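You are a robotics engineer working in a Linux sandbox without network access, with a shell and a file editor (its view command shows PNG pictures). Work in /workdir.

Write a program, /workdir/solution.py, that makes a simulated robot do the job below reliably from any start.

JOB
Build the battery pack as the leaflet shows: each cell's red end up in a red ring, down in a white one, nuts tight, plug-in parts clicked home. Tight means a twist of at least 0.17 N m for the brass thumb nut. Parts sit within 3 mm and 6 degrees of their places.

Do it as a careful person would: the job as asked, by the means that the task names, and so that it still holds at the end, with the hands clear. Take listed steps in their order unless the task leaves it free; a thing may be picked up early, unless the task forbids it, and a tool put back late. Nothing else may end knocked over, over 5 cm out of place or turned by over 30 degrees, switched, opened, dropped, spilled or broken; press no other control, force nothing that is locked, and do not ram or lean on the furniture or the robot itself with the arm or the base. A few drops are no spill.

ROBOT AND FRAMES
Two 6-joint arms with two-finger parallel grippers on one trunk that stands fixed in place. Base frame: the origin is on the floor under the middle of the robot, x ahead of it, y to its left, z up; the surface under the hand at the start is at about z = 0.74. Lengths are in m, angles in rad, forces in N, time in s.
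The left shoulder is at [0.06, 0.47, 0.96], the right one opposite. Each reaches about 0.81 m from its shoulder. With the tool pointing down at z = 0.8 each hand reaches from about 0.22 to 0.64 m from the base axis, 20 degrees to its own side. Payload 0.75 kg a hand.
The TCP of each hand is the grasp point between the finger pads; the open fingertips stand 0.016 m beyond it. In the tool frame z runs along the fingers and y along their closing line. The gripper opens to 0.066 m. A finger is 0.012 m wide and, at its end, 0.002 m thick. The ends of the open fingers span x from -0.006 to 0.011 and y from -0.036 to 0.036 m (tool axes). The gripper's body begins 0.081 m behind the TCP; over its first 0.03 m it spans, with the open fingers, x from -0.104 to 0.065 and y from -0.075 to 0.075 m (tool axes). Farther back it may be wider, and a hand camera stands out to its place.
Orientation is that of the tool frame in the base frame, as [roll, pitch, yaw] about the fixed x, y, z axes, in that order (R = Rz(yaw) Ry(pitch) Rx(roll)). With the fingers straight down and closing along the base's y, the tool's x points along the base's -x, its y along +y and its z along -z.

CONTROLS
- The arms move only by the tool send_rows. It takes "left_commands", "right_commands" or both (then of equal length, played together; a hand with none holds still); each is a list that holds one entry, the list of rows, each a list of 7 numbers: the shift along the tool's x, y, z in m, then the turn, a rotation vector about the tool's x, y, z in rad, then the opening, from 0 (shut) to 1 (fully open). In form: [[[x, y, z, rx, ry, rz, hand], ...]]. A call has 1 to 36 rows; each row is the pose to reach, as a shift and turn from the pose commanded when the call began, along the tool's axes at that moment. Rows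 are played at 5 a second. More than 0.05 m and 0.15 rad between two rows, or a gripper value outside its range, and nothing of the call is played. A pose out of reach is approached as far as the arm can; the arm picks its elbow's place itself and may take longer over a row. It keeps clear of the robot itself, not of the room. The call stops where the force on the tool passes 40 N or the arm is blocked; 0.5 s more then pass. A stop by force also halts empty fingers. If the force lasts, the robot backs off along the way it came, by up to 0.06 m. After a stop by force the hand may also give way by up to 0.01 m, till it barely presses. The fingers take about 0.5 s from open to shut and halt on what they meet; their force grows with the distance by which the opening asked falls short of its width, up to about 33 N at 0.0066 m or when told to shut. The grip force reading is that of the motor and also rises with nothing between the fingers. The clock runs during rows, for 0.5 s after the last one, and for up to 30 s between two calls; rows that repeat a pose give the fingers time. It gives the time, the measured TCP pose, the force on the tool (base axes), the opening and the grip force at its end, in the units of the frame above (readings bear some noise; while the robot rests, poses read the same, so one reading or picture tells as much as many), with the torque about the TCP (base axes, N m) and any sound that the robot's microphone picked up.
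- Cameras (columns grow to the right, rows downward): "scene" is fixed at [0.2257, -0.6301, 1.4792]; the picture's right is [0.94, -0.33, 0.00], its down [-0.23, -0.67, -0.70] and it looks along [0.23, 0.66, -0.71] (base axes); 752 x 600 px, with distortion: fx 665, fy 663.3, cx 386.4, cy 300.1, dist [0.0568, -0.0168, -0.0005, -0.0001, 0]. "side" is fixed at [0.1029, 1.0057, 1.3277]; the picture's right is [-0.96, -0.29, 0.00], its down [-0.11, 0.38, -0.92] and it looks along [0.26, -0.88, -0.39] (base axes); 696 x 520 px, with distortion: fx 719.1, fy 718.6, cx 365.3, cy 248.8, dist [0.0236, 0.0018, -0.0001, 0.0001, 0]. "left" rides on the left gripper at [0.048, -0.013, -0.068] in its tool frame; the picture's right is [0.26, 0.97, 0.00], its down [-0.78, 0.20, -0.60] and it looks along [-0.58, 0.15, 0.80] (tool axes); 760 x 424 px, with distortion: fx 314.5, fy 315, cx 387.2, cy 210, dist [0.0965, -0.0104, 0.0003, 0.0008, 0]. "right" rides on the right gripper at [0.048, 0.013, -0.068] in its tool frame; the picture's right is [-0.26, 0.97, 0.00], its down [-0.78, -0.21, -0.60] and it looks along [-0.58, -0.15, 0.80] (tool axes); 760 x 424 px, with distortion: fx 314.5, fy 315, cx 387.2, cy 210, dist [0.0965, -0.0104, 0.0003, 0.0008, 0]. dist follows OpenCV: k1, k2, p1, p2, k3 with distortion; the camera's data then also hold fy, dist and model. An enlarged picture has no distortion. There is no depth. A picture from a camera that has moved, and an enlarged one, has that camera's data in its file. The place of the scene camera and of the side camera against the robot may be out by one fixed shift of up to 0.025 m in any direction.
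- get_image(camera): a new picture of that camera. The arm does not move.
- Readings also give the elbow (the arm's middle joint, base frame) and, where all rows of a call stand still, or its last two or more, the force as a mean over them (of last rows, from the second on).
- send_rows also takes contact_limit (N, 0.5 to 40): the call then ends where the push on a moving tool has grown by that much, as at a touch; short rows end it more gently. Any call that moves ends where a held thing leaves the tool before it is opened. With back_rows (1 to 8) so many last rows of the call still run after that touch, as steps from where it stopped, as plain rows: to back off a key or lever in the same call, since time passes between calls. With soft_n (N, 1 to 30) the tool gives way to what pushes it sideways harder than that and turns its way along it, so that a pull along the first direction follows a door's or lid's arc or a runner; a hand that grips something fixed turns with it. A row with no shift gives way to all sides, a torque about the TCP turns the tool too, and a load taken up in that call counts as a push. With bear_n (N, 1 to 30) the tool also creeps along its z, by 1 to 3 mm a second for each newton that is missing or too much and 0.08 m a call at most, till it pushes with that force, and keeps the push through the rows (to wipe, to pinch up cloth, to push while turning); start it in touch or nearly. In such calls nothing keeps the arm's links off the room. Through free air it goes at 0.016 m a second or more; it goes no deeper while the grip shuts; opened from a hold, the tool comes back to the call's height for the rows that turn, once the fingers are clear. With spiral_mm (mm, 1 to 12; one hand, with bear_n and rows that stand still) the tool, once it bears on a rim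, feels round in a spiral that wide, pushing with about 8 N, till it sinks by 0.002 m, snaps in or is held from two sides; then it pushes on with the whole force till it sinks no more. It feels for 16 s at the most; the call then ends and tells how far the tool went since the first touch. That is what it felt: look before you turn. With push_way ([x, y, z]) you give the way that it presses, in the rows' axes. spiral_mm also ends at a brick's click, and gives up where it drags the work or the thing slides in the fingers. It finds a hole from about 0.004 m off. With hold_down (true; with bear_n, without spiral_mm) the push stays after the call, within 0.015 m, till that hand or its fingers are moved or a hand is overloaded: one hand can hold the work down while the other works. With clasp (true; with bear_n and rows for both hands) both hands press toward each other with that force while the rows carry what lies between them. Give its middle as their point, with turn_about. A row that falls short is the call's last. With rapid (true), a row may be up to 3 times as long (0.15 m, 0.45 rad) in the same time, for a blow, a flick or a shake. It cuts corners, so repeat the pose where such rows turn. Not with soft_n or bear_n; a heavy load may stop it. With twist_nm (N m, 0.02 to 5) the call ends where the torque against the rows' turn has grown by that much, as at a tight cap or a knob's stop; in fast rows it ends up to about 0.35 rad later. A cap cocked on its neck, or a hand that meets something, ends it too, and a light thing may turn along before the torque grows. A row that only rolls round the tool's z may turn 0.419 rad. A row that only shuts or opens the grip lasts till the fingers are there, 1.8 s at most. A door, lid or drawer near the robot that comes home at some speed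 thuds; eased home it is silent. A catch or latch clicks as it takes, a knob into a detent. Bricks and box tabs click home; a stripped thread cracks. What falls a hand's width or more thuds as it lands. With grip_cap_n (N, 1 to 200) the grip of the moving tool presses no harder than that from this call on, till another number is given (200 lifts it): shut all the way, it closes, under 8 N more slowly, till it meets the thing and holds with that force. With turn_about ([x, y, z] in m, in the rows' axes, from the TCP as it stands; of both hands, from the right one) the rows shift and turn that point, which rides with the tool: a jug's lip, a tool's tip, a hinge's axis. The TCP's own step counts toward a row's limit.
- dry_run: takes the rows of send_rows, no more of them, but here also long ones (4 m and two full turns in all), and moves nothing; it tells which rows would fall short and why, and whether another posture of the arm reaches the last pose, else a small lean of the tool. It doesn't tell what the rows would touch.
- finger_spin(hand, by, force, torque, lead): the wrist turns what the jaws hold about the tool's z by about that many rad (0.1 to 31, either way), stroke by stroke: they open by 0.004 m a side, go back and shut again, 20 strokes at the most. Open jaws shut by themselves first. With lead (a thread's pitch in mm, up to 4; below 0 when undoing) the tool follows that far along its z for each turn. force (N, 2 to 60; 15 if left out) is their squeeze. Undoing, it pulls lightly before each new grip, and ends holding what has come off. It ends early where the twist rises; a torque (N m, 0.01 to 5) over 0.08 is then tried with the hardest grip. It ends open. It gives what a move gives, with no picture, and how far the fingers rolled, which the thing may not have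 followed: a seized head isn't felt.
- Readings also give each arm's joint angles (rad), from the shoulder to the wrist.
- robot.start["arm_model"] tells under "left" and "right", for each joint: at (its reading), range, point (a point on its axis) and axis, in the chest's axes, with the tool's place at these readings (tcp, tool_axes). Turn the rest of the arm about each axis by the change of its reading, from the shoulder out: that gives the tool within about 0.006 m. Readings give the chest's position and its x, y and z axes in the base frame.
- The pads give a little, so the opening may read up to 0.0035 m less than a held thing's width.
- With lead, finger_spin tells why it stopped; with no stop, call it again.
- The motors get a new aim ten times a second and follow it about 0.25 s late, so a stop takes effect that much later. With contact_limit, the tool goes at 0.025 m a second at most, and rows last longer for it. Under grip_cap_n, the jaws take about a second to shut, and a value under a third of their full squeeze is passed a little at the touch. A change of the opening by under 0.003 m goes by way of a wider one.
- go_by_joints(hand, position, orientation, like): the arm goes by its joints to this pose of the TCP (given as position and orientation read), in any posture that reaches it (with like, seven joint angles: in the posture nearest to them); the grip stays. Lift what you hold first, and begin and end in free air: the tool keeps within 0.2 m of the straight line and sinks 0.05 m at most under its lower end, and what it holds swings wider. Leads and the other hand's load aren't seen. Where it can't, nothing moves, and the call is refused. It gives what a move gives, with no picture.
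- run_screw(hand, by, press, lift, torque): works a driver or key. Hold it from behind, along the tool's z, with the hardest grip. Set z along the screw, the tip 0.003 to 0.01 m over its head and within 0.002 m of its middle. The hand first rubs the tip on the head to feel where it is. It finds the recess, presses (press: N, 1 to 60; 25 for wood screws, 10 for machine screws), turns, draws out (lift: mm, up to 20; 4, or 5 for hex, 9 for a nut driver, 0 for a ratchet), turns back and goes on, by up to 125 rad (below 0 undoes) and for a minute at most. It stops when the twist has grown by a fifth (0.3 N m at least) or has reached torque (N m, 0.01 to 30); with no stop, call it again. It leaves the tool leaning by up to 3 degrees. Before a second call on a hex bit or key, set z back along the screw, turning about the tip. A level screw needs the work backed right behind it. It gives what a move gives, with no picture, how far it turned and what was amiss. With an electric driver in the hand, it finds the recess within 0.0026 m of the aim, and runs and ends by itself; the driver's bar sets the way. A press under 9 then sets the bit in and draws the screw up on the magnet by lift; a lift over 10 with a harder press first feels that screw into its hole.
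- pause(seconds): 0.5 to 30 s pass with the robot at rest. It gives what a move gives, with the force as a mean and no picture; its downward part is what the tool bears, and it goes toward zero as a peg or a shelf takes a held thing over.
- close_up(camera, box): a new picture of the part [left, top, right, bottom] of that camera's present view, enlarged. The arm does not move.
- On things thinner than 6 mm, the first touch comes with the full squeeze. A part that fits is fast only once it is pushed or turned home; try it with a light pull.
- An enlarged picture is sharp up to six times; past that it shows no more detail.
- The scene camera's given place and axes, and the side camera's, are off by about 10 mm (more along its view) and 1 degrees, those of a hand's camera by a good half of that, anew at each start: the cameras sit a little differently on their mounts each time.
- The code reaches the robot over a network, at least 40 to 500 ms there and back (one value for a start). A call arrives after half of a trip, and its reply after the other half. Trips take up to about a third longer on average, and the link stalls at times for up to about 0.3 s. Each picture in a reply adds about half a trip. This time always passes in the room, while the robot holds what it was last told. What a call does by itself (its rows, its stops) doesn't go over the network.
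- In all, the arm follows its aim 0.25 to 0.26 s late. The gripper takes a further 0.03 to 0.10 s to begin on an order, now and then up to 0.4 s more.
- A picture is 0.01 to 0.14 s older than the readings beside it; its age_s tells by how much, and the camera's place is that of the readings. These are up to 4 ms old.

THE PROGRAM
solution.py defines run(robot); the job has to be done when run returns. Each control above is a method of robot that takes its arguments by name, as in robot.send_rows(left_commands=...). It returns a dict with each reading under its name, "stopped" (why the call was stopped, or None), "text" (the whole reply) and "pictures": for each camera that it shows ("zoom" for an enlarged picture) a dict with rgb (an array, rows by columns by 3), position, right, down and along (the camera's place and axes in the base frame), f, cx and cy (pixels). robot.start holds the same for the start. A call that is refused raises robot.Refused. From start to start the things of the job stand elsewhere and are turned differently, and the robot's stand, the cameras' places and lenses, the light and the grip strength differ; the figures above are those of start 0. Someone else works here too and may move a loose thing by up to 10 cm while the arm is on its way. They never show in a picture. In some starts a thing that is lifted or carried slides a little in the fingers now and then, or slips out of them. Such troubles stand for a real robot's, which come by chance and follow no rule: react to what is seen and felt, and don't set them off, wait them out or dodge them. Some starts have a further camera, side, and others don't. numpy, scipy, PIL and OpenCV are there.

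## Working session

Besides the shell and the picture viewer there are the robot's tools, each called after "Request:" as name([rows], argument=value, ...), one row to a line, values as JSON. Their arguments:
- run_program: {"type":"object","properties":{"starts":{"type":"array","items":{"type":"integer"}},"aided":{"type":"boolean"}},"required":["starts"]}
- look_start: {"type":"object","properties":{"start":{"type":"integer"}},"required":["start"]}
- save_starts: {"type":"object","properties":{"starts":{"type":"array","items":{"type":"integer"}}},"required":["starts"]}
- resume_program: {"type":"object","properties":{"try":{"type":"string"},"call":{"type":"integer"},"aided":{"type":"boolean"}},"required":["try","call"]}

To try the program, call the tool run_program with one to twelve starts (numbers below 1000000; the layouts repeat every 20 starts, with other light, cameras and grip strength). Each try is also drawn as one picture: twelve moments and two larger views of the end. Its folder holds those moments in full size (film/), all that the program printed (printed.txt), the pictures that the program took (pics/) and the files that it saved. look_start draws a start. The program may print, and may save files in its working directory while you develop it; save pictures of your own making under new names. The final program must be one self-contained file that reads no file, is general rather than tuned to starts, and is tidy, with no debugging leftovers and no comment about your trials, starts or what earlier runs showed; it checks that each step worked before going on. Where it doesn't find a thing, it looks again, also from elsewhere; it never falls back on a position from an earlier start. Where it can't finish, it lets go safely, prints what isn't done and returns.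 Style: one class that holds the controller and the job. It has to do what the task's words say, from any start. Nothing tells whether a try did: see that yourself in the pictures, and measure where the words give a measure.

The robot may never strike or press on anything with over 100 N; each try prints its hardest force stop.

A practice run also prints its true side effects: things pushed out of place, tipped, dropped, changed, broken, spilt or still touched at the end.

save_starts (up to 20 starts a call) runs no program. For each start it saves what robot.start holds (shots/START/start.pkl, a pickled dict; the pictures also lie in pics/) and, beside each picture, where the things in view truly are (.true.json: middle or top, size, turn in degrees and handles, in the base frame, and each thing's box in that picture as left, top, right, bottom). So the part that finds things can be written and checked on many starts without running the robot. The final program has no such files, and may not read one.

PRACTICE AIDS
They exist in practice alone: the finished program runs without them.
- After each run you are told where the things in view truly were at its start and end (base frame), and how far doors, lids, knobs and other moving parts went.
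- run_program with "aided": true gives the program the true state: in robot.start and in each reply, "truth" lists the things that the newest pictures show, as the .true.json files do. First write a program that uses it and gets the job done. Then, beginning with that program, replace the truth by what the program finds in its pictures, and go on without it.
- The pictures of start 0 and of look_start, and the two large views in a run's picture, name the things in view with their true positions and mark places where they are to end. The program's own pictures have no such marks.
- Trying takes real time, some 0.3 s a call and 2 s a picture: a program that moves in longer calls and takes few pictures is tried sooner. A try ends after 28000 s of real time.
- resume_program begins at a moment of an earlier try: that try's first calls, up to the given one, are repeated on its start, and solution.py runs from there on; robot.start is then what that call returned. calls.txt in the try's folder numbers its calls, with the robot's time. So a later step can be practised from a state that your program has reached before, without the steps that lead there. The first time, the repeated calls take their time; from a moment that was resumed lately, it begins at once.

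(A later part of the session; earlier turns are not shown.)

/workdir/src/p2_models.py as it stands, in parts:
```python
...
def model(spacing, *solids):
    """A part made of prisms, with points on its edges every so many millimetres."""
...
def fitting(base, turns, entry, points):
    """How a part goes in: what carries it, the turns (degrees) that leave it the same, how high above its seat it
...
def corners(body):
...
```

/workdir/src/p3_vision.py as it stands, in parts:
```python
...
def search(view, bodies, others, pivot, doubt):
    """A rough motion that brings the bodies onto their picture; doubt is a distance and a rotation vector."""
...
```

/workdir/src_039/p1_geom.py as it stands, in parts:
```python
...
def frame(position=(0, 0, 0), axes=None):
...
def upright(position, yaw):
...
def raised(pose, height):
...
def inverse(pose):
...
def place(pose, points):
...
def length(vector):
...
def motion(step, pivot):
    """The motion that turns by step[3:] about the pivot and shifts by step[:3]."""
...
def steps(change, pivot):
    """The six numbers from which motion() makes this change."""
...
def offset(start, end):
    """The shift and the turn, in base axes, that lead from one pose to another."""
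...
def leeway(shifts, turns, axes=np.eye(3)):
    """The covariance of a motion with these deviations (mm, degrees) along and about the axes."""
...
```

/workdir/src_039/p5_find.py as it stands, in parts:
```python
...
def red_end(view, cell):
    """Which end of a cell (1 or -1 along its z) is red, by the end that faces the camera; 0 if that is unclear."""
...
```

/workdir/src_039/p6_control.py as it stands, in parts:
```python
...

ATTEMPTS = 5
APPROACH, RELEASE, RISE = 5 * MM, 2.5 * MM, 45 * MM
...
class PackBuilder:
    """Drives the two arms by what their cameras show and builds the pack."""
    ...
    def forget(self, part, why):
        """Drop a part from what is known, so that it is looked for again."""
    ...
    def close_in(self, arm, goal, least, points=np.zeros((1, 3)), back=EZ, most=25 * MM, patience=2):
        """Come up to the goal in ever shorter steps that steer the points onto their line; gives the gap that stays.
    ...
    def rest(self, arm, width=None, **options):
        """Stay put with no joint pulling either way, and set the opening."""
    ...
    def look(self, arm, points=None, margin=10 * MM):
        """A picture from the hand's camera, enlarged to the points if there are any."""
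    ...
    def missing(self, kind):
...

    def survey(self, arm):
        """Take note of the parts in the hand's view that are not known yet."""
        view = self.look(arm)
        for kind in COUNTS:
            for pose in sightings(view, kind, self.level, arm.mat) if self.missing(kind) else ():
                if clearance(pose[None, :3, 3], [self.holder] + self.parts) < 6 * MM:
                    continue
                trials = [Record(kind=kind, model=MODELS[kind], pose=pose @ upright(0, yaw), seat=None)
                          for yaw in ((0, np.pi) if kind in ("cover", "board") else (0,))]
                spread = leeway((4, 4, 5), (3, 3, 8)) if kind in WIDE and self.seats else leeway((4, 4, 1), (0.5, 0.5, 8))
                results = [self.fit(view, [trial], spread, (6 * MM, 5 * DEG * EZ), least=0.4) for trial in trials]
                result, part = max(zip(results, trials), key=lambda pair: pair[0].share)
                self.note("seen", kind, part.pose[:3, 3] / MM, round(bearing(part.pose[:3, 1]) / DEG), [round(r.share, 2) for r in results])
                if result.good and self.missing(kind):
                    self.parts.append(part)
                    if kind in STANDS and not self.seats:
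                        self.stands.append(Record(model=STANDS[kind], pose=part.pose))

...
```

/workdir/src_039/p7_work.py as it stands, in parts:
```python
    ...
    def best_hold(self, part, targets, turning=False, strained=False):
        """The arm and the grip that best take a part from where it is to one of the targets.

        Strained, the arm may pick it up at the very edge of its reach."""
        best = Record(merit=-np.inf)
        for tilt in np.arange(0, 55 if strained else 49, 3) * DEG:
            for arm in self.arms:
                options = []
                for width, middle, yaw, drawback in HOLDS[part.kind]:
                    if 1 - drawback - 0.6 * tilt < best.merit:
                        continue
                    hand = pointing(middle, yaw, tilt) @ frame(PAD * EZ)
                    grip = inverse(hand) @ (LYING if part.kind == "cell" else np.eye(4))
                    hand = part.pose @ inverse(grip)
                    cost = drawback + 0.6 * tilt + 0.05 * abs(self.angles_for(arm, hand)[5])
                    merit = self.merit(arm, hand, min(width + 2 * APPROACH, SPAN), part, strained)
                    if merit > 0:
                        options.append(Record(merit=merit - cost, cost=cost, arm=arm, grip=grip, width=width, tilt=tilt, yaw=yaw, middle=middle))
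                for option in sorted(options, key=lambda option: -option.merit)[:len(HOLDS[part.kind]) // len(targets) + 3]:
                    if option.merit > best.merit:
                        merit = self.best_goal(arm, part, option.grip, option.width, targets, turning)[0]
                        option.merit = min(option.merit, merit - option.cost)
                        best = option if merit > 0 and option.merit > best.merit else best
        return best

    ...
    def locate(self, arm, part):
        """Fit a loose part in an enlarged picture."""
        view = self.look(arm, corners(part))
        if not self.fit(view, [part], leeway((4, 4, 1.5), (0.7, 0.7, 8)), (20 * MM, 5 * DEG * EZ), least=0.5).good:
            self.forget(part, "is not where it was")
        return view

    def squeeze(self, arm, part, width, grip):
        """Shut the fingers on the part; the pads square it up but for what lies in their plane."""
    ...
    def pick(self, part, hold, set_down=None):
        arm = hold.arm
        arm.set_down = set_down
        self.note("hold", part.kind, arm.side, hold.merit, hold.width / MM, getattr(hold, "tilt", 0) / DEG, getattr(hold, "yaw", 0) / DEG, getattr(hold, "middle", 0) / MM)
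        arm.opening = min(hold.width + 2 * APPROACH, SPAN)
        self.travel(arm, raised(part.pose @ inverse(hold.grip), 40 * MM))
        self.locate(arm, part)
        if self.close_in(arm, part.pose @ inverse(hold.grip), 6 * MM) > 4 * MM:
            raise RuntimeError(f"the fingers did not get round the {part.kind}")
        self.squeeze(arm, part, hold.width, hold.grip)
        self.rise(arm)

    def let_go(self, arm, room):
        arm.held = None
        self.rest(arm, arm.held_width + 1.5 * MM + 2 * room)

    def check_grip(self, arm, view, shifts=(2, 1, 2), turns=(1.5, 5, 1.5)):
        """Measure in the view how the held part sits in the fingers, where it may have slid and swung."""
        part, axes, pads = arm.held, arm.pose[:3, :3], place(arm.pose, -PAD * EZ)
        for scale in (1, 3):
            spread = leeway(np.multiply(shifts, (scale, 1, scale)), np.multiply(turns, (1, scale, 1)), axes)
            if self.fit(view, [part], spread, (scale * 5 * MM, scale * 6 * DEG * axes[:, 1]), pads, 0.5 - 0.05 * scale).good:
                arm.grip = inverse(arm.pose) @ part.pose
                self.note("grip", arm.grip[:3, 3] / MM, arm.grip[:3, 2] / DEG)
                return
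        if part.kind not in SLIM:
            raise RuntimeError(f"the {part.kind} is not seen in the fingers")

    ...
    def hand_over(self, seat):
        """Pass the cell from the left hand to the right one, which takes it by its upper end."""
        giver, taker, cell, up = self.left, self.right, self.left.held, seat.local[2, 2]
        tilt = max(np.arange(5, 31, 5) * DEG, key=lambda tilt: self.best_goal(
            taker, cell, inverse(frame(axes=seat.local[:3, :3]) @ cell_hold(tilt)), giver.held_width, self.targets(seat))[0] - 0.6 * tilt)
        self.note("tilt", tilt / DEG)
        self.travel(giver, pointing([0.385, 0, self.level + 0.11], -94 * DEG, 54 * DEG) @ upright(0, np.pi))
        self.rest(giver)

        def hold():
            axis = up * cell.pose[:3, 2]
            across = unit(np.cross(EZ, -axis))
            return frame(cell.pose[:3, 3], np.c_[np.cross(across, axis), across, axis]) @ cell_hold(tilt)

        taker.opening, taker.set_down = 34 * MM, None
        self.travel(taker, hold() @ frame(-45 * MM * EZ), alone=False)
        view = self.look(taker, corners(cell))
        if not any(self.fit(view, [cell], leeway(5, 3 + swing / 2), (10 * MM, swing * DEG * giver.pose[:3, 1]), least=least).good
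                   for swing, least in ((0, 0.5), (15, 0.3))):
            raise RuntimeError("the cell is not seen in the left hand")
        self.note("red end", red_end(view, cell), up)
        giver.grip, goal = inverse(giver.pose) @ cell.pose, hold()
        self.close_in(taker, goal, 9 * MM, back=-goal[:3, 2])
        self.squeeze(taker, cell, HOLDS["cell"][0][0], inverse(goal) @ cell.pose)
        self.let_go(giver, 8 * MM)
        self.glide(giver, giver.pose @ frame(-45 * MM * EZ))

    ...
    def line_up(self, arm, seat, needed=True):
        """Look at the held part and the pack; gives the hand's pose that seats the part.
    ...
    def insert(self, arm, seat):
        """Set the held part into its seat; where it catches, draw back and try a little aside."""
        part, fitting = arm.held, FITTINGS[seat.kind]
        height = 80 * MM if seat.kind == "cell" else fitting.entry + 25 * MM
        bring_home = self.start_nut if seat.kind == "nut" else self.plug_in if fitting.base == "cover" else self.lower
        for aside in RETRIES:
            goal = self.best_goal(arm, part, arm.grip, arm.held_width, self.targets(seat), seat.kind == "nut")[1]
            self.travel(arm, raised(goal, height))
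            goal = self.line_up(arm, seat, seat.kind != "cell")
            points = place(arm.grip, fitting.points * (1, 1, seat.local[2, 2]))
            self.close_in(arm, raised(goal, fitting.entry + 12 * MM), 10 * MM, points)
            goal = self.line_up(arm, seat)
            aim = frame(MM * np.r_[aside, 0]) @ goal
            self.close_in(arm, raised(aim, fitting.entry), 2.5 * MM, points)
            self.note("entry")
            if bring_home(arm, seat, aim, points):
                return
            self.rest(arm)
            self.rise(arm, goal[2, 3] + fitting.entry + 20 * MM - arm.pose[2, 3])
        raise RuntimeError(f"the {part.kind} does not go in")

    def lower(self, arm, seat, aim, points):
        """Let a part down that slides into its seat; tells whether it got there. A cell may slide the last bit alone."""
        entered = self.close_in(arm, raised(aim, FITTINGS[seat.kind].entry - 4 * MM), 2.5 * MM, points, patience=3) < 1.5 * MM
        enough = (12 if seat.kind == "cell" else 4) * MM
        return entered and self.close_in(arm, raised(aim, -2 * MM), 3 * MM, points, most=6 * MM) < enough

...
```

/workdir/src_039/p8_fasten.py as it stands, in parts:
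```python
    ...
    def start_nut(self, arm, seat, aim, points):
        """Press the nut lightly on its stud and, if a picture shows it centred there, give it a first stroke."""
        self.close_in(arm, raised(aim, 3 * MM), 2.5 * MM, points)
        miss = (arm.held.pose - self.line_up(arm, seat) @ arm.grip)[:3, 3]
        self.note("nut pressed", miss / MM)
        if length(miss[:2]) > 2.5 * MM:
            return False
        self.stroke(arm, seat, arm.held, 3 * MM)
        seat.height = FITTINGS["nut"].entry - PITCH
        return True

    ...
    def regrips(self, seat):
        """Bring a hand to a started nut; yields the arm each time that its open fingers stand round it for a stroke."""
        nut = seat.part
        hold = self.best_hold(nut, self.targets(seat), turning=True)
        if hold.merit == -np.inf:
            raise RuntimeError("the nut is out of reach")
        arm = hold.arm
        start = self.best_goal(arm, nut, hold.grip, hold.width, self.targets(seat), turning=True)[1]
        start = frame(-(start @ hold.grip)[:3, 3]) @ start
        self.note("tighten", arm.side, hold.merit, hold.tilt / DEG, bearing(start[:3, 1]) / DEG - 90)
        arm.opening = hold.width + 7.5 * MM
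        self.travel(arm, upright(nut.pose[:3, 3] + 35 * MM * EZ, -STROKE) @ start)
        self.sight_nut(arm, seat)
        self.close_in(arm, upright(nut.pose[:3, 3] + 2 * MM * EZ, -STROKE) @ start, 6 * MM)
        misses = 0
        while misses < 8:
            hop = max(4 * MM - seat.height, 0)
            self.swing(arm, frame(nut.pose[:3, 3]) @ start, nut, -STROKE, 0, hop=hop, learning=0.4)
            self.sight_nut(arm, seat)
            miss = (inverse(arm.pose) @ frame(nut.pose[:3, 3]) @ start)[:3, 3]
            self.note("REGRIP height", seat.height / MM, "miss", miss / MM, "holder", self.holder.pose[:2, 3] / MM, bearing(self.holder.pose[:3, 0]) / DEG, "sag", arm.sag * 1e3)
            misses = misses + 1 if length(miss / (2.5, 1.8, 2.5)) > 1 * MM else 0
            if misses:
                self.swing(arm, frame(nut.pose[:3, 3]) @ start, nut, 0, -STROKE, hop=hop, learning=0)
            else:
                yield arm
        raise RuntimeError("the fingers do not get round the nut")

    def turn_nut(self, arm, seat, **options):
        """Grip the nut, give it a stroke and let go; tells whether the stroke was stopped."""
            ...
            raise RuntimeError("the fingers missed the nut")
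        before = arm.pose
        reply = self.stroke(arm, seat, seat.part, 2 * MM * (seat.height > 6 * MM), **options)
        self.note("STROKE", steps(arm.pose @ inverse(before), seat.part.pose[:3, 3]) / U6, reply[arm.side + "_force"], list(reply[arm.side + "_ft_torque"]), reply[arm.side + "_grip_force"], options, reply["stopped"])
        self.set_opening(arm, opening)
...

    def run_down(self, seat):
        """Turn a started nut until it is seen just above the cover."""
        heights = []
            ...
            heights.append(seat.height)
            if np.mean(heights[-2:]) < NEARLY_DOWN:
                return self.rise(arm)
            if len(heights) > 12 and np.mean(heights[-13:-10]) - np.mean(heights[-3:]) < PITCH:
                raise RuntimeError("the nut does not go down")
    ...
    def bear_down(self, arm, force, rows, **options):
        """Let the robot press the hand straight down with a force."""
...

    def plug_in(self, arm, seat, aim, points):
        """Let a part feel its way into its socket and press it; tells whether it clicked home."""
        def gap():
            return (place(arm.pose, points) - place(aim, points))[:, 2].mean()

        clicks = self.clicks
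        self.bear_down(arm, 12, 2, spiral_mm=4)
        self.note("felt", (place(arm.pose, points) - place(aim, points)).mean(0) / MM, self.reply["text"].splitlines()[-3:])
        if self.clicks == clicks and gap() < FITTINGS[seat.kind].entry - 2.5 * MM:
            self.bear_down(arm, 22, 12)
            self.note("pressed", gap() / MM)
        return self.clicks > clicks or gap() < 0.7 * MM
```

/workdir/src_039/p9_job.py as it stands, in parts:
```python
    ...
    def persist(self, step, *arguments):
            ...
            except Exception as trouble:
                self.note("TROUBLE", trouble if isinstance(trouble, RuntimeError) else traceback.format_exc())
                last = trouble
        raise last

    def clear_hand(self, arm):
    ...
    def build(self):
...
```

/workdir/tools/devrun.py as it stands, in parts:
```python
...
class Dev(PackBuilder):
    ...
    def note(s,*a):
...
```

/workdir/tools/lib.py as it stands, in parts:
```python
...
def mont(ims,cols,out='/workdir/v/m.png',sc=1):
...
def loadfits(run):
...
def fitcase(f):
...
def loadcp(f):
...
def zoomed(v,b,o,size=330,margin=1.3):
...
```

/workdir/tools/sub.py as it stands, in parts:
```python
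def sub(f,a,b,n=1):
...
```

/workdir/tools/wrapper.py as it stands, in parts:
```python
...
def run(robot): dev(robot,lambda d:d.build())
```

View /workdir/v/m.png

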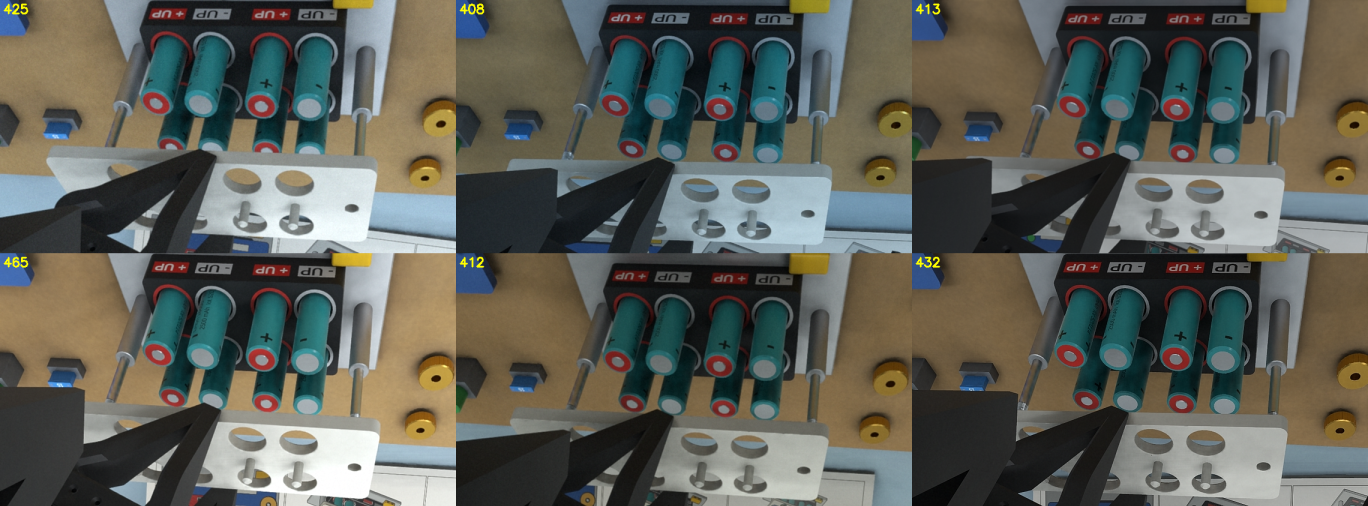

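```bash
cd /workdir; grep -h "red end" runs/03[29]*/log.txt | awk 'NF==6{print $5}' | sort | uniq -c; cat tools/sub.py
cat > tools/t.py <<'E'
exec(open('/workdir/tools/sub.py').read())
sub('p7','''    def let_go(self, arm, room):
        arm.held = None
        self.rest(arm, arm.held_width + 1.5 * MM + 2 * room)
''','''    def let_go(self, arm, room):
        """Open the fingers by some room a side, and farther if they have caught a wider stretch of the part."""
        arm.held = None
        self.rest(arm, arm.held_width + 1.5 * MM + 2 * room)
        if arm.width > arm.opening + 1.5 * MM:
            self.note("CAUGHT", arm.width / MM, arm.opening / MM)
            self.rest(arm, arm.width + 3 * MM + 2 * room)
''')
sub('p7','''        view = self.look(arm, corners(part))
        if not self.fit(view, [part], leeway((4, 4, 1.5), (0.7, 0.7, 8)), (20 * MM, 5 * DEG * EZ), least=0.5).good:
            self.forget(part, "is not where it was")
        return view
''','''        view = self.look(arm, corners(part))
        if not any(self.fit(view, [part], leeway((4, 4, rise), (slant, slant, 8)), (20 * MM, 5 * DEG * EZ), least=least).good
                   for rise, slant, least in ((1.5, 0.7, 0.5), (3, 5, 0.6))):
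            self.forget(part, "is not where it was")
        return view
''')
sub('p7','''            goal = self.line_up(arm, seat)
            aim = frame(MM * np.r_[aside, 0]) @ goal
            self.close_in(arm, raised(aim, fitting.entry), 2.5 * MM, points)
            self.note("entry")
            if bring_home(arm, seat, aim, points):
                return
''','''            goal = self.line_up(arm, seat)
            if length(offset(arm.pose, goal)[3:]) > 4 * DEG:
                self.note("SWUNG", offset(arm.pose, goal) / U6)
                continue
            if bring_home(arm, seat, frame(MM * np.r_[aside, 0]) @ goal, points):
                return
''')
sub('p7','''        entered = self.close_in(arm, raised(aim, FITTINGS[seat.kind].entry - 4 * MM), 2.5 * MM, points, patience=3) < 1.5 * MM
''','''        mouth = raised(aim, FITTINGS[seat.kind].entry)
        self.close_in(arm, mouth, 2.5 * MM, points)
        self.note("entry")
        entered = self.close_in(arm, raised(mouth, -4 * MM), 2.5 * MM, points, patience=3) < 1.5 * MM
''')
sub('p8','''        self.close_in(arm, raised(aim, 3 * MM), 2.5 * MM, points)
        miss =''','''        for height in (FITTINGS["nut"].entry, 3 * MM):
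            self.close_in(arm, raised(aim, height), 2.5 * MM, points)
        miss =''')
sub('p8','''            if np.mean(heights[-2:]) < NEARLY_DOWN:
                return self.rise(arm)
''','''            stays = len(heights) > 8 and np.mean(heights[-9:-6]) - np.mean(heights[-3:]) < PITCH / 2
            if np.mean(heights[-2:]) < NEARLY_DOWN + stays * 1.2 * MM:
                return self.rise(arm)
''')
sub('p8','''"""Turn a started nut until it is seen just above the cover."""''','''"""Turn a started nut until it is seen just above the cover, or to sink no more close to it."""''')
E
python3 tools/t.py
python3 - <<'E'
import re,glob
import numpy as np
# rotation miss at the first step after the second line_up
out=[]
for f in sorted(glob.glob('/workdir/runs/039*/log.txt')):
    L=open(f).read().split('\n'); kind=None
    for i,l in enumerate(L):
        w=l.split()
        if len(w)>3 and w[2]=='SEAT': kind=w[3]
        if len(w)==3 and w[2]=='entry':
            j=i-1
            while ' step ' in L[j] or 'REPLY' in L[j]: j-=1
            s=[x for x in L[j+1:i] if ' step ' in x]
            if s:
                v=np.array(re.search(r'\[(.*?)\]',s[0]).group(1).split(),float)
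                out.append((np.linalg.norm(v[3:]),kind,f[-15:-8],w[0]))
out.sort(reverse=True); print(len(out)); print([(round(a,1),*b) for a,*b in out[:14]])
E
```

```text
     23 0
    164 1
def sub(f,a,b,n=1):
    f=f if '/' in f else [g for g in __import__('glob').glob('/workdir/src/%s*'%f)][0]
    s=open(f).read(); assert s.count(a)>=1,(f,a); open(f,'w').write(s.replace(a,b) if n==0 else s.replace(a,b,n))
191
[(np.float64(12.7), 'board', 'start52', '985'), (np.float64(10.1), 'board', 'start42', '1035'), (np.float64(3.5), 'plate', 'start47', '592'), (np.float64(2.8), 'probe', 'start47', '1103'), (np.float64(2.6), 'cell', 'start51', '177'), (np.float64(2.4), 'cell', 'start53', '369'), (np.float64(2.3), 'board', 'start51', '988'), (np.float64(1.5), 'cell', 'start47', '400'), (np.float64(1.5), 'nut', 'start51', '572'), (np.float64(1.4), 'cell', 'start52', '176'), (np.float64(1.2), 'cell', 'start53', '181'), (np.float64(1.1), 'board', 'start53', '1065'), (np.float64(0.9), 'cell', 'start50', '181'), (np.float64(0.9), 'plate', 'start53', '473')]
```

```bash
cd /workdir; cat > tools/t.py <<'E'
exec(open('/workdir/tools/sub.py').read())
s=open('src/p8_fasten.py').read(); i=s.index('    def plug_in(')
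open('src/p8_fasten.py','w').write(s[:i]+'''    def plug_in(self, arm, seat, aim, points):
        """Bring a part right over its socket, let it feel its way in and press it; tells whether it clicked home."""
        def miss():
            return (place(arm.pose, points) - place(aim, points)).mean(0)

        clicks, entry = self.clicks, FITTINGS[seat.kind].entry
        for again in range(3):
            if again:
                self.rise(arm, 12 * MM)
            self.close_in(arm, raised(aim, entry + 0.7 * MM), 2.5 * MM, points)
            if length(miss()[:2]) < 1.1 * MM:
                break
        self.note("entry")
        self.bear_down(arm, 12, 2, spiral_mm=3)
        self.note("felt", miss() / MM, self.clicks - clicks)
        if self.clicks == clicks and length(miss()[:2]) < 4 * MM and miss()[2] < entry - 2.5 * MM:
            self.bear_down(arm, 22, 12)
            self.note("pressed", miss() / MM, self.clicks - clicks)
        return self.clicks > clicks

''')
sub('p7','''        for scale in (1, 3):
            spread = leeway(np.multiply(shifts, (scale, 1, scale)), np.multiply(turns, (1, scale, 1)), axes)
            if self.fit(view, [part], spread, (scale * 5 * MM, scale * 6 * DEG * axes[:, 1]), pads, 0.5 - 0.05 * scale).good:
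''','''        for slide, swing, least in ((1, 1, 0.45), (3, 3, 0.35), (3, 6, 0.5)):
            spread = leeway(np.multiply(shifts, (slide, 1, slide)), np.multiply(turns, (1, swing, 1)), axes)
            if self.fit(view, [part], spread, (slide * 5 * MM, swing * 6 * DEG * axes[:, 1]), pads, least).good:
''')
sub('p6','''    def survey(self, arm):''','''    def examine(self, arm, part):
        """Fit, in an enlarged picture, a part that has fallen or been moved and so may lie aslant; tells whether it is there."""
        view, pivot, best = self.look(arm, corners(part), 15 * MM), part.pose[:3, 3], Record(good=False, count=0)
        slants = 15 * DEG * np.array([EX, -EX, EY, -EY])
        starts = [motion(np.r_[0.15 * part.model.radius * EZ, slant], pivot) @ part.pose for slant in slants]
        for pose, slack in [(part.pose, 0.6)] + [(pose, 6) for pose in [part.pose] + starts]:
            trial = Record(kind=part.kind, model=part.model, pose=pose)
            result = self.fit(view, [trial], leeway((4, 4, 1 + slack), (slack, slack, 8)), (10 * MM, 6 * DEG * EZ))
            if result.good and result.count > 1.15 * best.count:
                best, part.pose = result, trial.pose
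        return best.good

    def survey(self, arm):''')
sub('p6','''                spread = leeway((4, 4, 5), (3, 3, 8)) if kind in WIDE and self.seats else leeway((4, 4, 1), (0.5, 0.5, 8))
                results = [self.fit(view, [trial], spread, (6 * MM, 5 * DEG * EZ), least=0.4) for trial in trials]
''','''                spread = leeway((4, 4, 5), (3, 3, 8)) if kind in WIDE and self.seats else leeway((4, 4, 1), (0.5, 0.5, 8))
                results = [self.fit(view, [trial], spread, (6 * MM, 5 * DEG * EZ), least=0.4) for trial in trials]
''')
sub('p6','''                if result.good and self.missing(kind):
                    self.parts.append(part)
''','''                if self.missing(kind) and (self.examine(arm, part) if self.seats else result.good):
                    self.parts.append(part)
''')
sub('p6','ATTEMPTS = 5','ATTEMPTS = 8')
E
python3 tools/t.py
cat > tools/t.py <<'E'
exec(open('/workdir/tools/lib.py').read())
d=loadcp('039_start48/cp_end.pkl'); d.note=lambda *a:print(*[np.round(x,2) if not isinstance(x,str) else x for x in a])
F=loadfits('039_start48'); ims=[]
for n in (455,457,465):
    f=[f for f in F if f.n==n and f.kind=='plate'][0]; v,b,o=fitcase(f); v.name=str(n)
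    d.look=lambda *a:v
    d.parts=[p for p in d.parts if not(p.kind=='plate' and p.pose[0,3]<0.55)]
    t=time.time(); print(d.examine(None,b[0]),time.time()-t, b[0].pose[:3,3]/MM, b[0].pose[:3,2], place(b[0].pose,7.35*MM*EZ)/MM); ims.append(zoomed(v,b,o,450))
mont(ims,3)
E
python3 tools/t.py
```

```text
fit 455 plate 0.85 167 [ 0.51 -0.97  1.27  0.03  0.02 -0.77] [0.67 0.15 1.34 0.54 0.6  0.58]
fit 455 plate 0.99 193 [-1.92 -0.86  5.61  0.42 12.69 -0.52] [0.78 0.16 1.94 0.99 1.49 0.51]
fit 455 plate 1.0 169 [ -1.89  -0.83   0.62 -13.21  12.57   1.01] [0.75 0.16 1.84 1.02 1.47 0.51]
fit 455 plate 1.0 212 [-2.23 -0.9   1.33 14.13 12.64 -2.31] [0.77 0.17 1.9  0.95 1.55 0.53]
fit 455 plate 0.91 217 [-2.11 -0.85  1.27  0.24 -1.05 -0.55] [0.79 0.18 2.06 1.04 1.26 0.54]
fit 455 plate 0.76 163 [ 1.89 -1.09 -0.16  0.1   0.13 -0.16] [0.73 0.21 2.55 1.41 3.68 0.75]
True 0.4676356315612793 [505.47 182.93 752.58] [ 0.22 -0.01  0.98] [507.08 182.87 759.75]
fit 457 plate 0.32 38 [-0.92 -4.95  3.19  0.05  0.16 21.32] [0.09 0.32 0.19 0.54 0.57 0.93]
fit 457 plate 0.77 89 [-2.55 -0.24  6.29 -0.25 13.23  0.2 ] [0.03 0.13 0.07 0.4  0.18 0.23]
fit 457 plate 0.77 89 [ -2.55  -0.23   1.3  -15.09  13.12   1.93] [0.03 0.13 0.07 0.4  0.18 0.23]
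fit 457 plate 0.77 89 [-2.55 -0.25  1.29 14.62 13.18 -1.55] [0.03 0.13 0.07 0.39 0.18 0.23]
fit 457 plate 0.77 89 [-2.55 -0.24  1.3  -0.22 -1.75  0.21] [0.03 0.13 0.07 0.4  0.18 0.23]
fit 457 plate 0.54 77 [ -2.57  -2.01   1.55 -13.68  27.22   2.22] [0.04 0.18 0.1  0.45 0.2  0.31]
True 1.6342988014221191 [505.63 182.6  753.77] [0.23 0.   0.97] [507.32 182.63 760.92]
fit 465 plate 0.32 39 [-1.11 -2.82  4.35 -0.03  0.38 21.13] [0.1  0.29 0.17 0.57 0.51 0.88]
fit 465 plate 0.73 74 [-2.82  0.3   6.44 -0.07 13.21  0.  ] [0.04 0.16 0.1  0.42 0.22 0.33]
fit 465 plate 0.73 75 [ -2.81   0.27   1.4  -14.73  12.96   1.97] [0.04 0.15 0.09 0.45 0.2  0.29]
fit 465 plate 0.73 75 [-2.8   0.22  1.39 14.79 13.06 -1.55] [0.04 0.15 0.09 0.42 0.2  0.3 ]
fit 465 plate 0.72 74 [-2.83  0.35  1.48 -0.23 -1.66 -0.2 ] [0.04 0.16 0.1  0.39 0.22 0.34]
fit 465 plate 0.3 39 [-2.58  1.13  0.74 -4.52 22.57 -1.17] [0.09 0.33 0.17 1.85 0.53 0.48]
True 1.465278148651123 [505.44 183.13 753.96] [0.23 0.   0.97] [507.12 183.13 761.11]
```

```bash
cd /workdir; grep -n "index\|\.name\|self\.reply\|U6\|traceback" src/p* | grep -v "self.note(" | cut -c1-200; python3 -c "import pyflakes" ; python3 -c "
import cv2; im=cv2.imread('runs/039_start49/film.png'); print(im.shape); h=im.shape[0]; cv2.imwrite('v/m.png',im[int(h*0.58):])"; sed -n 1,149p src/p3*
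```

```text
src/p3_vision.py:68:    depth, paint = np.full(len(pixels), np.inf), np.full(len(pixels), 2 * PAINTS.index("mat"))
src/p3_vision.py:88:            paint[near[hit]] = 2 * PAINTS.index(piece.paint) + (enter > face + 1e-9)[hit] * shaded
src/p3_vision.py:122:    index = np.flatnonzero(in_sight(view, pixels) & (depth > 0.02))
src/p3_vision.py:123:    points, pixels, depth = points[index], pixels[index], depth[index]
src/p3_vision.py:124:    normals = unit(project(view, points + 1e-4 * ways[index]) - pixels)[:, ::-1] * (1, -1)
src/p3_vision.py:134:                         light=PAINT_COLOURS[paints, 0].mean(0), index=index), keep)
src/p3_vision.py:207:    y, x = np.unravel_index(votes.argmax(), votes.shape)
src/p5_find.py:106:        y, x = np.unravel_index(votes.argmax(), votes.shape)
src/p6_control.py:342:        for index in order[:1] + sorted(order[1:number], key=lambda k: postures[k, 5]) + order[number:]:
src/p6_control.py:343:            self.travel(arm, goals[index])
src/p9_job.py:78:                self.checkpoint("seat%d" % [s is seat for s in self.seats].index(True))
(1000, 1280, 3)
# ---------------------------------------------------------------------------- pictures

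def make_view(picture):
    """A picture without distortion, with its camera's pose and lens."""
    rgb = np.ascontiguousarray(picture["rgb"])
    focal = np.array([picture["f"], picture.get("fy", picture["f"])], float)
    centre = np.array([picture["cx"], picture["cy"]], float) - 0.5
    usable = np.full(rgb.shape[:2], 255, np.uint8)
    if picture.get("dist") is not None:
        lens = np.array([[focal[0], 0, centre[0]], [0, focal[1], centre[1]], [0, 0, 1]])
        maps = cv2.initUndistortRectifyMap(lens, np.array(picture["dist"], float), None, lens,
                                           rgb.shape[1::-1], cv2.CV_32FC1)
        rgb = cv2.remap(rgb, *maps, cv2.INTER_CUBIC, borderMode=cv2.BORDER_REPLICATE)
        usable = cv2.remap(usable, *maps, cv2.INTER_NEAREST)
    colour = cv2.GaussianBlur(rgb.astype(np.float32) @ OPPONENT.T, (0, 0), 0.8)
    return Record(rgb=rgb, colour=colour, usable=usable, focal=focal, centre=centre,
                  pose=frame(picture["position"], squared([picture["right"], picture["down"], picture["along"]])))


def project(view, points):
    local = place(inverse(view.pose), points)
    return local[..., :2] / np.maximum(local[..., 2:], 1e-4) * view.focal + view.centre


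def rays(view, pixels):
    """Directions through the pixels, of unit depth."""
    flat = (np.asarray(pixels, float) - view.centre) / view.focal
    return np.concatenate([flat, np.ones_like(flat[..., :1])], axis=-1) @ view.pose[:3, :3].T


def on_level(view, pixels, height):
    way = rays(view, pixels)
    return view.pose[:3, 3] + way * ((height - view.pose[2, 3]) / way[..., 2:])


def in_sight(view, pixels, margin=2):
    rows, columns = view.usable.shape
    x, y = np.round(np.clip(pixels, -1e4, 1e4)).astype(int).T
    inside = (x >= margin) & (y >= margin) & (x < columns - margin) & (y < rows - margin)
    return inside & (view.usable[y.clip(0, rows - 1), x.clip(0, columns - 1)] > 0)


def sample(image, pixels):
    """Bilinear samples of an image at pixels of shape (rows, columns, 2)."""
    pixels = np.asarray(pixels, np.float32)
    return cv2.remap(image, pixels[..., 0], pixels[..., 1], cv2.INTER_LINEAR, borderMode=cv2.BORDER_REPLICATE)


# ---------------------------------------------------------------------------- what a camera should see

def crossing(shape, origin, ways):
    """Where rays enter and leave the upright prism over a shape."""
    x, y, half_x, half_y, corner = shape
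    start, flat = origin[:2] - (x, y), ways[:, :2]
    if corner >= max(half_x, half_y):
        square, along = np.maximum((flat * flat).sum(1), 1e-18), flat @ start
        root = along * along - square * (start @ start - corner * corner)
        span = np.sqrt(np.maximum(root, 0))
        return np.where(root > 0, (-along - span) / square, np.inf), (-along + span) / square
    flat = np.where(np.abs(flat) < 1e-12, 1e-12, flat)
    low, high = (-start - (half_x, half_y)) / flat, (-start + (half_x, half_y)) / flat
    return np.minimum(low, high).max(1), np.maximum(low, high).min(1)


def cast(view, pixels, bodies):
    """Depth and paint of the nearest surface behind each pixel; the paint is odd for a wall in shade."""
    world_ways = rays(view, pixels)
    depth, paint = np.full(len(pixels), np.inf), np.full(len(pixels), 2 * PAINTS.index("mat"))
    for body in bodies:
        origin = place(inverse(body.pose), view.pose[:3, 3])
        ways = world_ways @ body.pose[:3, :3]
        near = np.flatnonzero(length(np.cross(unit(ways), origin)) < body.model.radius)
        if not len(near):
            continue
        ways = ways[near]
        rise = np.where(np.abs(ways[:, 2]) < 1e-12, 1e-12, ways[:, 2])
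        for piece in body.model.solids:
            low, high = (piece.bottom - origin[2]) / rise, (piece.top - origin[2]) / rise
            face, floor = np.minimum(low, high), np.maximum(low, high)
            enter, leave = crossing(piece.shape, origin, ways)
            enter, leave = np.maximum(enter, face), np.minimum(leave, floor)
            for hole in piece.holes:
                into, out = crossing(hole, origin, ways)
                enter = np.where((into <= enter) & (enter < out), out, enter)
            hit = (enter < leave) & (enter > 0) & (enter < depth[near])
            depth[near[hit]] = enter[hit]
            shaded = abs(body.pose[2, 2]) > 0.7 and piece.paint not in ("brass", "board")
            paint[near[hit]] = 2 * PAINTS.index(piece.paint) + (enter > face + 1e-9)[hit] * shaded
    return depth, paint


def contours(model, eye):
    """Points and directions of a model's rims and of its outline as seen from the eye."""
    points, ways = [model.points], [model.ways]
    for piece in model.solids:
        if not len(piece.levels):
            continue
        x, y, half_x, half_y, corner = piece.shape
        hubs = np.array([(1, 1), (1, -1), (-1, 1), (-1, -1)]) * (half_x - corner, half_y - corner) + (x, y)
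        middle = np.array([x, y]) - eye[:2]
        reach = length(hubs - eye[:2])
        spread = np.arcsin(np.minimum(corner / np.maximum(reach, 1e-9), 1))
        heading = np.angle(((hubs - eye[:2]) @ (1, 1j)) * np.conj(middle @ (1, 1j)))
        for side in (1, -1):
            k = np.argmax(side * heading + spread)
            spot = eye[:2] @ (1, 1j) + reach[k] * np.cos(spread[k]) * np.exp(
                1j * (np.angle(middle @ (1, 1j)) + heading[k] + side * spread[k]))
            points.append(np.c_[np.tile([spot.real, spot.imag], (len(piece.levels), 1)), piece.levels])
            ways.append(np.tile(EZ, (len(piece.levels), 1)))
    return np.concatenate(points), np.concatenate(ways)


def expected_edges(view, bodies, others):
    """The edges of the bodies that the view should show, with the change of colour across each."""
    points, ways = [], []
    for body in bodies:
        own_points, own_ways = contours(body.model, place(inverse(body.pose), view.pose[:3, 3]))
        points.append(place(body.pose, own_points))
        ways.append(own_ways @ body.pose[:3, :3].T)
    points, ways = np.concatenate(points), np.concatenate(ways)
    pixels, depth = project(view, points), (points - view.pose[:3, 3]) @ view.pose[:3, 2]
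    index = np.flatnonzero(in_sight(view, pixels) & (depth > 0.02))
    points, pixels, depth = points[index], pixels[index], depth[index]
    normals = unit(project(view, points + 1e-4 * ways[index]) - pixels)[:, ::-1] * (1, -1)
    offsets = np.array([-1.6, -0.25, 0.25, 1.6])
    probes = (pixels + offsets[:, None, None] * normals).reshape(-1, 2)
    hits, paints = (a.reshape(4, -1) for a in cast(view, probes, list(bodies) + list(others)))
    change = PAINT_COLOURS[paints[3]] - PAINT_COLOURS[paints[0]]
    keep = ((paints[0] == paints[1]) & (paints[2] == paints[3]) & (length(change) > 20)
            & (hits[1:3].max(0) > depth - 1.5 * MM) & (hits[1:3].min(0) > depth - 4 * MM))
    outward = np.isinf(hits[3]) * 1 - np.isinf(hits[0])
    inner = PAINT_COLOURS[np.where(outward > 0, paints[0], paints[3])]
    return chosen(Record(points=points, pixels=pixels, normals=normals, change=change, outward=outward, inner=inner,
                         light=PAINT_COLOURS[paints, 0].mean(0), index=index), keep)


def chosen(edges, keep):
    return Record(**{key: values[keep] for key, values in vars(edges).items()})


def unlikeness(colours, paints):
    """How far colours are from paints that may be lit more or less."""
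    shade = ((colours * paints).sum(-1) / (paints * paints).sum(-1)).clip(0.35, 1.7)
    return length(colours - shade[..., None] * paints) / (shade * length(paints) + 25)


def find_edges(view, edges, reach):
    """How far along its normal each expected edge lies in the picture, and how plain it is.
Traceback (most recent call last):
  File "<string>", line 1, in <module>
    import pyflakes
ModuleNotFoundError: No module named 'pyflakes'
```

View /workdir/v/m.png

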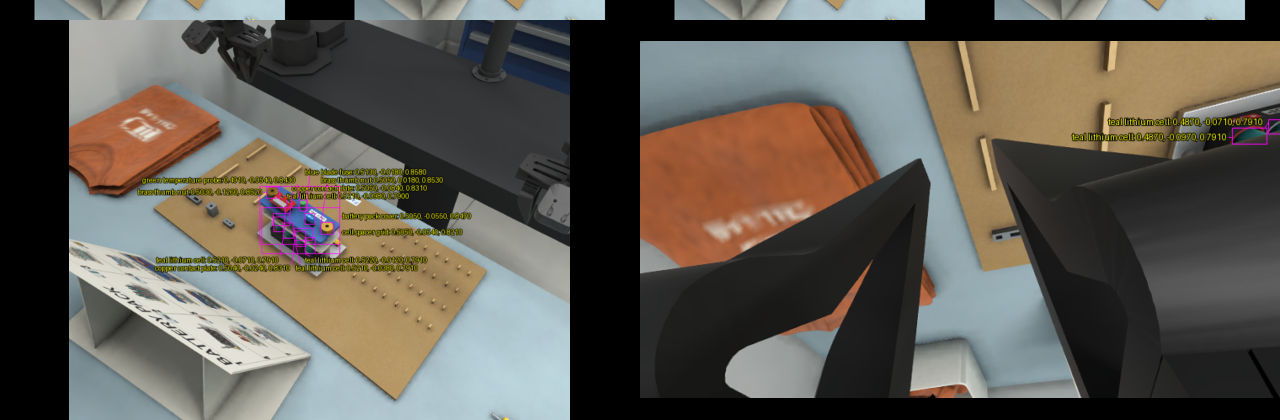

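```bash
cd /workdir; cat > tools/t.py <<'E'
exec(open('/workdir/tools/sub.py').read())
sub('p3','mean(0), index=index), keep)','mean(0)), keep)')
sub('p7','''options.append(Record(merit=merit - cost, cost=cost, arm=arm, grip=grip, width=width, tilt=tilt, yaw=yaw, middle=middle))''','''options.append(Record(merit=merit - cost, cost=cost, arm=arm, grip=grip, width=width))''')
sub('p7','''hold.width / MM, getattr(hold, "tilt", 0) / DEG, getattr(hold, "yaw", 0) / DEG, getattr(hold, "middle", 0) / MM)''','''hold.width / MM, np.arccos(abs((part.pose @ inverse(hold.grip))[2, 2])) / DEG, inverse(hold.grip)[:3, 3] / MM)''')
sub('p8','hold.merit, hold.tilt / DEG,','hold.merit, np.arccos(abs(start[2, 2])) / DEG,')
sub('p8','''        before = arm.pose
''','')
sub('p8','''steps(arm.pose @ inverse(before), seat.part.pose[:3, 3]) / U6, ''','')
sub('p9','''                self.note("TROUBLE", trouble if isinstance(trouble, RuntimeError) else traceback.format_exc())
                last = trouble
''','''                self.note("TROUBLE", trouble if isinstance(trouble, RuntimeError) else traceback.format_exc())
                print(f"Trouble: {trouble}.")
                last = trouble
''')
sub('p7','''        self.note("red end", red_end(view, cell), up)
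''','''        if red_end(view, cell) < 0:
            giver.set_down = [upright((x, y, self.level + REST["cell"] * MM), yaw) @ LYING
                              for x, y in RELAY_SPOTS[:1] for yaw in np.arange(0, 360, 45) * DEG]
            raise RuntimeError("the cell is held the wrong way round")
''') if False else None
E
python3 tools/t.py
cat > tools/build.py <<'E'
import glob,re,ast,builtins,sys
parts=[open(f).read().rstrip('\n') for f in sorted(glob.glob('/workdir/src/p[0-9]*.py'))]
text='"""Builds the battery pack with two arms, guided by models of its parts fitted to the hand cameras\' pictures."""\n'
for p in parts: text+=('\n' if p.startswith((' ','from')) else '\n\n')+p+'\n'
text=''.join(l for l in text.splitlines(True) if not re.match(r'\s*self\.(note|checkpoint)\(',l))
text+='\n\ndef run(robot):\n    PackBuilder(robot).build()\n'
open('/workdir/final.py','w').write(text)
tree=ast.parse(text); ns={}; exec(compile(text,'final','exec'),ns)
names={n.id for n in ast.walk(tree) if isinstance(n,ast.Name) and isinstance(n.ctx,ast.Load)}|{n.attr for n in ast.walk(tree) if isinstance(n,ast.Attribute) and isinstance(n.ctx,ast.Load)}
print('unused globals',[k for k in ns if not k.startswith('__') and k not in names and k!='run'])
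for f in ast.walk(tree):
    if isinstance(f,ast.FunctionDef):
        if f.name not in names and f.name not in('run','__init__'): print('unused def',f.name)
        st={n.id for n in ast.walk(f) if isinstance(n,ast.Name) and isinstance(n.ctx,ast.Store)}|{a.arg for n in ast.walk(f) if isinstance(n,ast.arguments) for a in n.args+[n.vararg,n.kwarg] if a}
        ld={n.id for n in ast.walk(f) if isinstance(n,ast.Name) and isinstance(n.ctx,ast.Load)}
        un=st-ld-{'_','self'}
        if un: print('unused in',f.name,un)
allst={n.id for n in ast.walk(tree) if isinstance(n,ast.Name) and isinstance(n.ctx,ast.Store)}|{a.arg for n in ast.walk(tree) if isinstance(n,ast.arguments) for a in n.args+[n.vararg,n.kwarg] if a}|{n.name for n in ast.walk(tree) if isinstance(n,(ast.FunctionDef,ast.ExceptHandler))}
print('undefined',{n.id for n in ast.walk(tree) if isinstance(n,ast.Name)}-allst-set(ns)-set(dir(builtins)))
kw={k.arg for n in ast.walk(tree) if isinstance(n,ast.Call) and getattr(n.func,'id','')=='Record' for k in n.keywords if k.arg}|{n.attr for n in ast.walk(tree) if isinstance(n,ast.Attribute) and isinstance(n.ctx,ast.Store)}
print('unread fields',kw-{n.attr for n in ast.walk(tree) if isinstance(n,ast.Attribute) and isinstance(n.ctx,ast.Load)})
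L=text.split('\n'); print(len(L),'lines; over 120:',sum(len(l)>120 for l in L),'max',max(map(len,L)))
E
python3 tools/build.py; awk 'length>120{print FILENAME":"FNR": "length}' final.py | wc -l
```

```text
unused globals []
undefined set()
unread fields set()
1780 lines; over 120: 30 max 145
30
```

```bash
cd /workdir; grep -n '.\{121,\}' src/p* | grep -v "self.note(" | sed 's/^src\/\(p.\)[^:]*/\1/'
```

```text
p2:6:    "blue": (45, 80, 155), "sky": (50, 130, 205), "brass": (175, 135, 45), "bore": (70, 42, 15), "copper": (200, 112, 58),
p2:76:        *(mark(paint, disc(25, *pocket), RING_LEVEL, [disc(21, *pocket)]) for paint, pocket in zip(ring_paints, POCKETS)),
p2:97:    "board": model(1.2, solid("board", oblong(46, 30), -1.5, 0), solid("alloy", oblong(29.9, 9.85, 0, 8), 0, 7.05, edges=""),
p2:99:                   solid("black", oblong(10.1, 4, -7.9, -9.1), 0, 1.5), solid("black", oblong(5.2, 4, 10, -9.1), 0, 1.5),
p2:118:    """Ways to grip a part: the width between the pads, their middle (mm) and the hand's bearing, in the part's frame."""
p3:162:    outline = (edges.outward[:, None] * (after - before) / 0.2 + 0.6 * grey[:, None]).clip(0, 1) * (np.minimum(before, after) < 0.3)
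p5:100:                          (np.float32((radius >= low) & (radius < high)) for low, high in ((5, 9), (10.3, 12.7), (13.7, 16))))
p5:156:        if border[outline[:, 0, 1], outline[:, 0, 0]].any() and (max(size) < 0.96 * sides[0] or min(size) < 0.85 * sides[1]):
p6:45:        self.clicks += any(line.startswith("heard") and ("snap" in line or "click" in line) for line in reply["text"].splitlines())
p6:145:        rates = np.array([now - misses(hand_pose(arm.chain, arm.errors, arm.angles + nudge)) for nudge in np.diag(NIMBLE)])
p6:163:                change = self.angles_for(arm, there) - self.angles_for(arm, here) + 0.8 * self.correction(arm, goal, points, back)
p6:189:        tall = np.concatenate([np.zeros((0, 3))] + [corners(body) for body in bodies if body.pose[2, 3] + body.model.radius > self.level + 0.05])
p6:217:        poses += self.sweep(arm, start, end, 35 * MM) + (self.line(end, goal, 20 * MM) if end[2, 3] > goal[2, 3] else [])
p6:268:            box = np.r_[(middle - half).clip(0, arm.lens.size * 0.8), (middle + half).clip(arm.lens.size * 0.2, arm.lens.size)]
p6:279:            hide_fingers(view, other.pose, other.width, [side for side in (1, -1) if side * beside > 0.04 or not other.held])
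p6:312:        spots = [np.array([x, y, self.level]) for x in (0.38, 0.5, 0.29) for y in (0.2, 0.1, 0, -0.13, -0.27, -0.38, 0.3)]
p6:333:        goals = [self.vantage(arm, centre, self.outward(arm, centre) + yaw * DEG, tilt * DEG, distance, aside=aside * DEG)
p6:371:            return np.concatenate([sight.weight @ offset(hand_pose(arm.chain, values[:18], sight.angles), moved @ sight.hand)
p6:374:        result = least_squares(misses, np.r_[arm.errors / ERROR_SIZES, np.zeros(6)], loss="soft_l1", f_scale=3, max_nfev=8)
p6:385:        """Fit, in an enlarged picture, a part that has fallen or been moved and so may lie aslant; tells whether it is there."""
p6:405:                spread = leeway((4, 4, 5), (3, 3, 8)) if kind in WIDE and self.seats else leeway((4, 4, 1), (0.5, 0.5, 8))
p7:37:                for option in sorted(options, key=lambda option: -option.merit)[:len(HOLDS[part.kind]) // len(targets) + 3]:
p7:58:        if not any(self.fit(view, [part], leeway((4, 4, rise), (slant, slant, 8)), (20 * MM, 5 * DEG * EZ), least=least).good
p7:121:            for yaw in np.arange(0, 360, 360 if len(FITTINGS[part.kind].turns) > 2 and part.kind != "cell" else 45) * DEG:
p7:183:            taker, cell, inverse(frame(axes=seat.local[:3, :3]) @ cell_hold(tilt)), giver.held_width, self.targets(seat))[0] - 0.6 * tilt)
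p7:196:        if not any(self.fit(view, [cell], leeway(5, 3 + swing / 2), (10 * MM, swing * DEG * giver.pose[:3, 1]), least=least).good
p7:213:        return seats + [Record(kind=kind, part=None, height=0, tight=False, local=frame(MM * np.array(spot))) for kind, spot in SEATS]
p7:312:        """Let a part down that slides into its seat; tells whether it got there. A cell may slide the last bit alone."""
p8:17:        return self.swing(arm, raised(arm.pose, -push), nut, 0, -STROKE, unit(astray) * min(0.6 * length(astray), 3 * MM),
p9:56:            target = max(poses, key=lambda pose: min(clearance(place(pose, part.model.corners), self.bodies(part)), 0.02)
```

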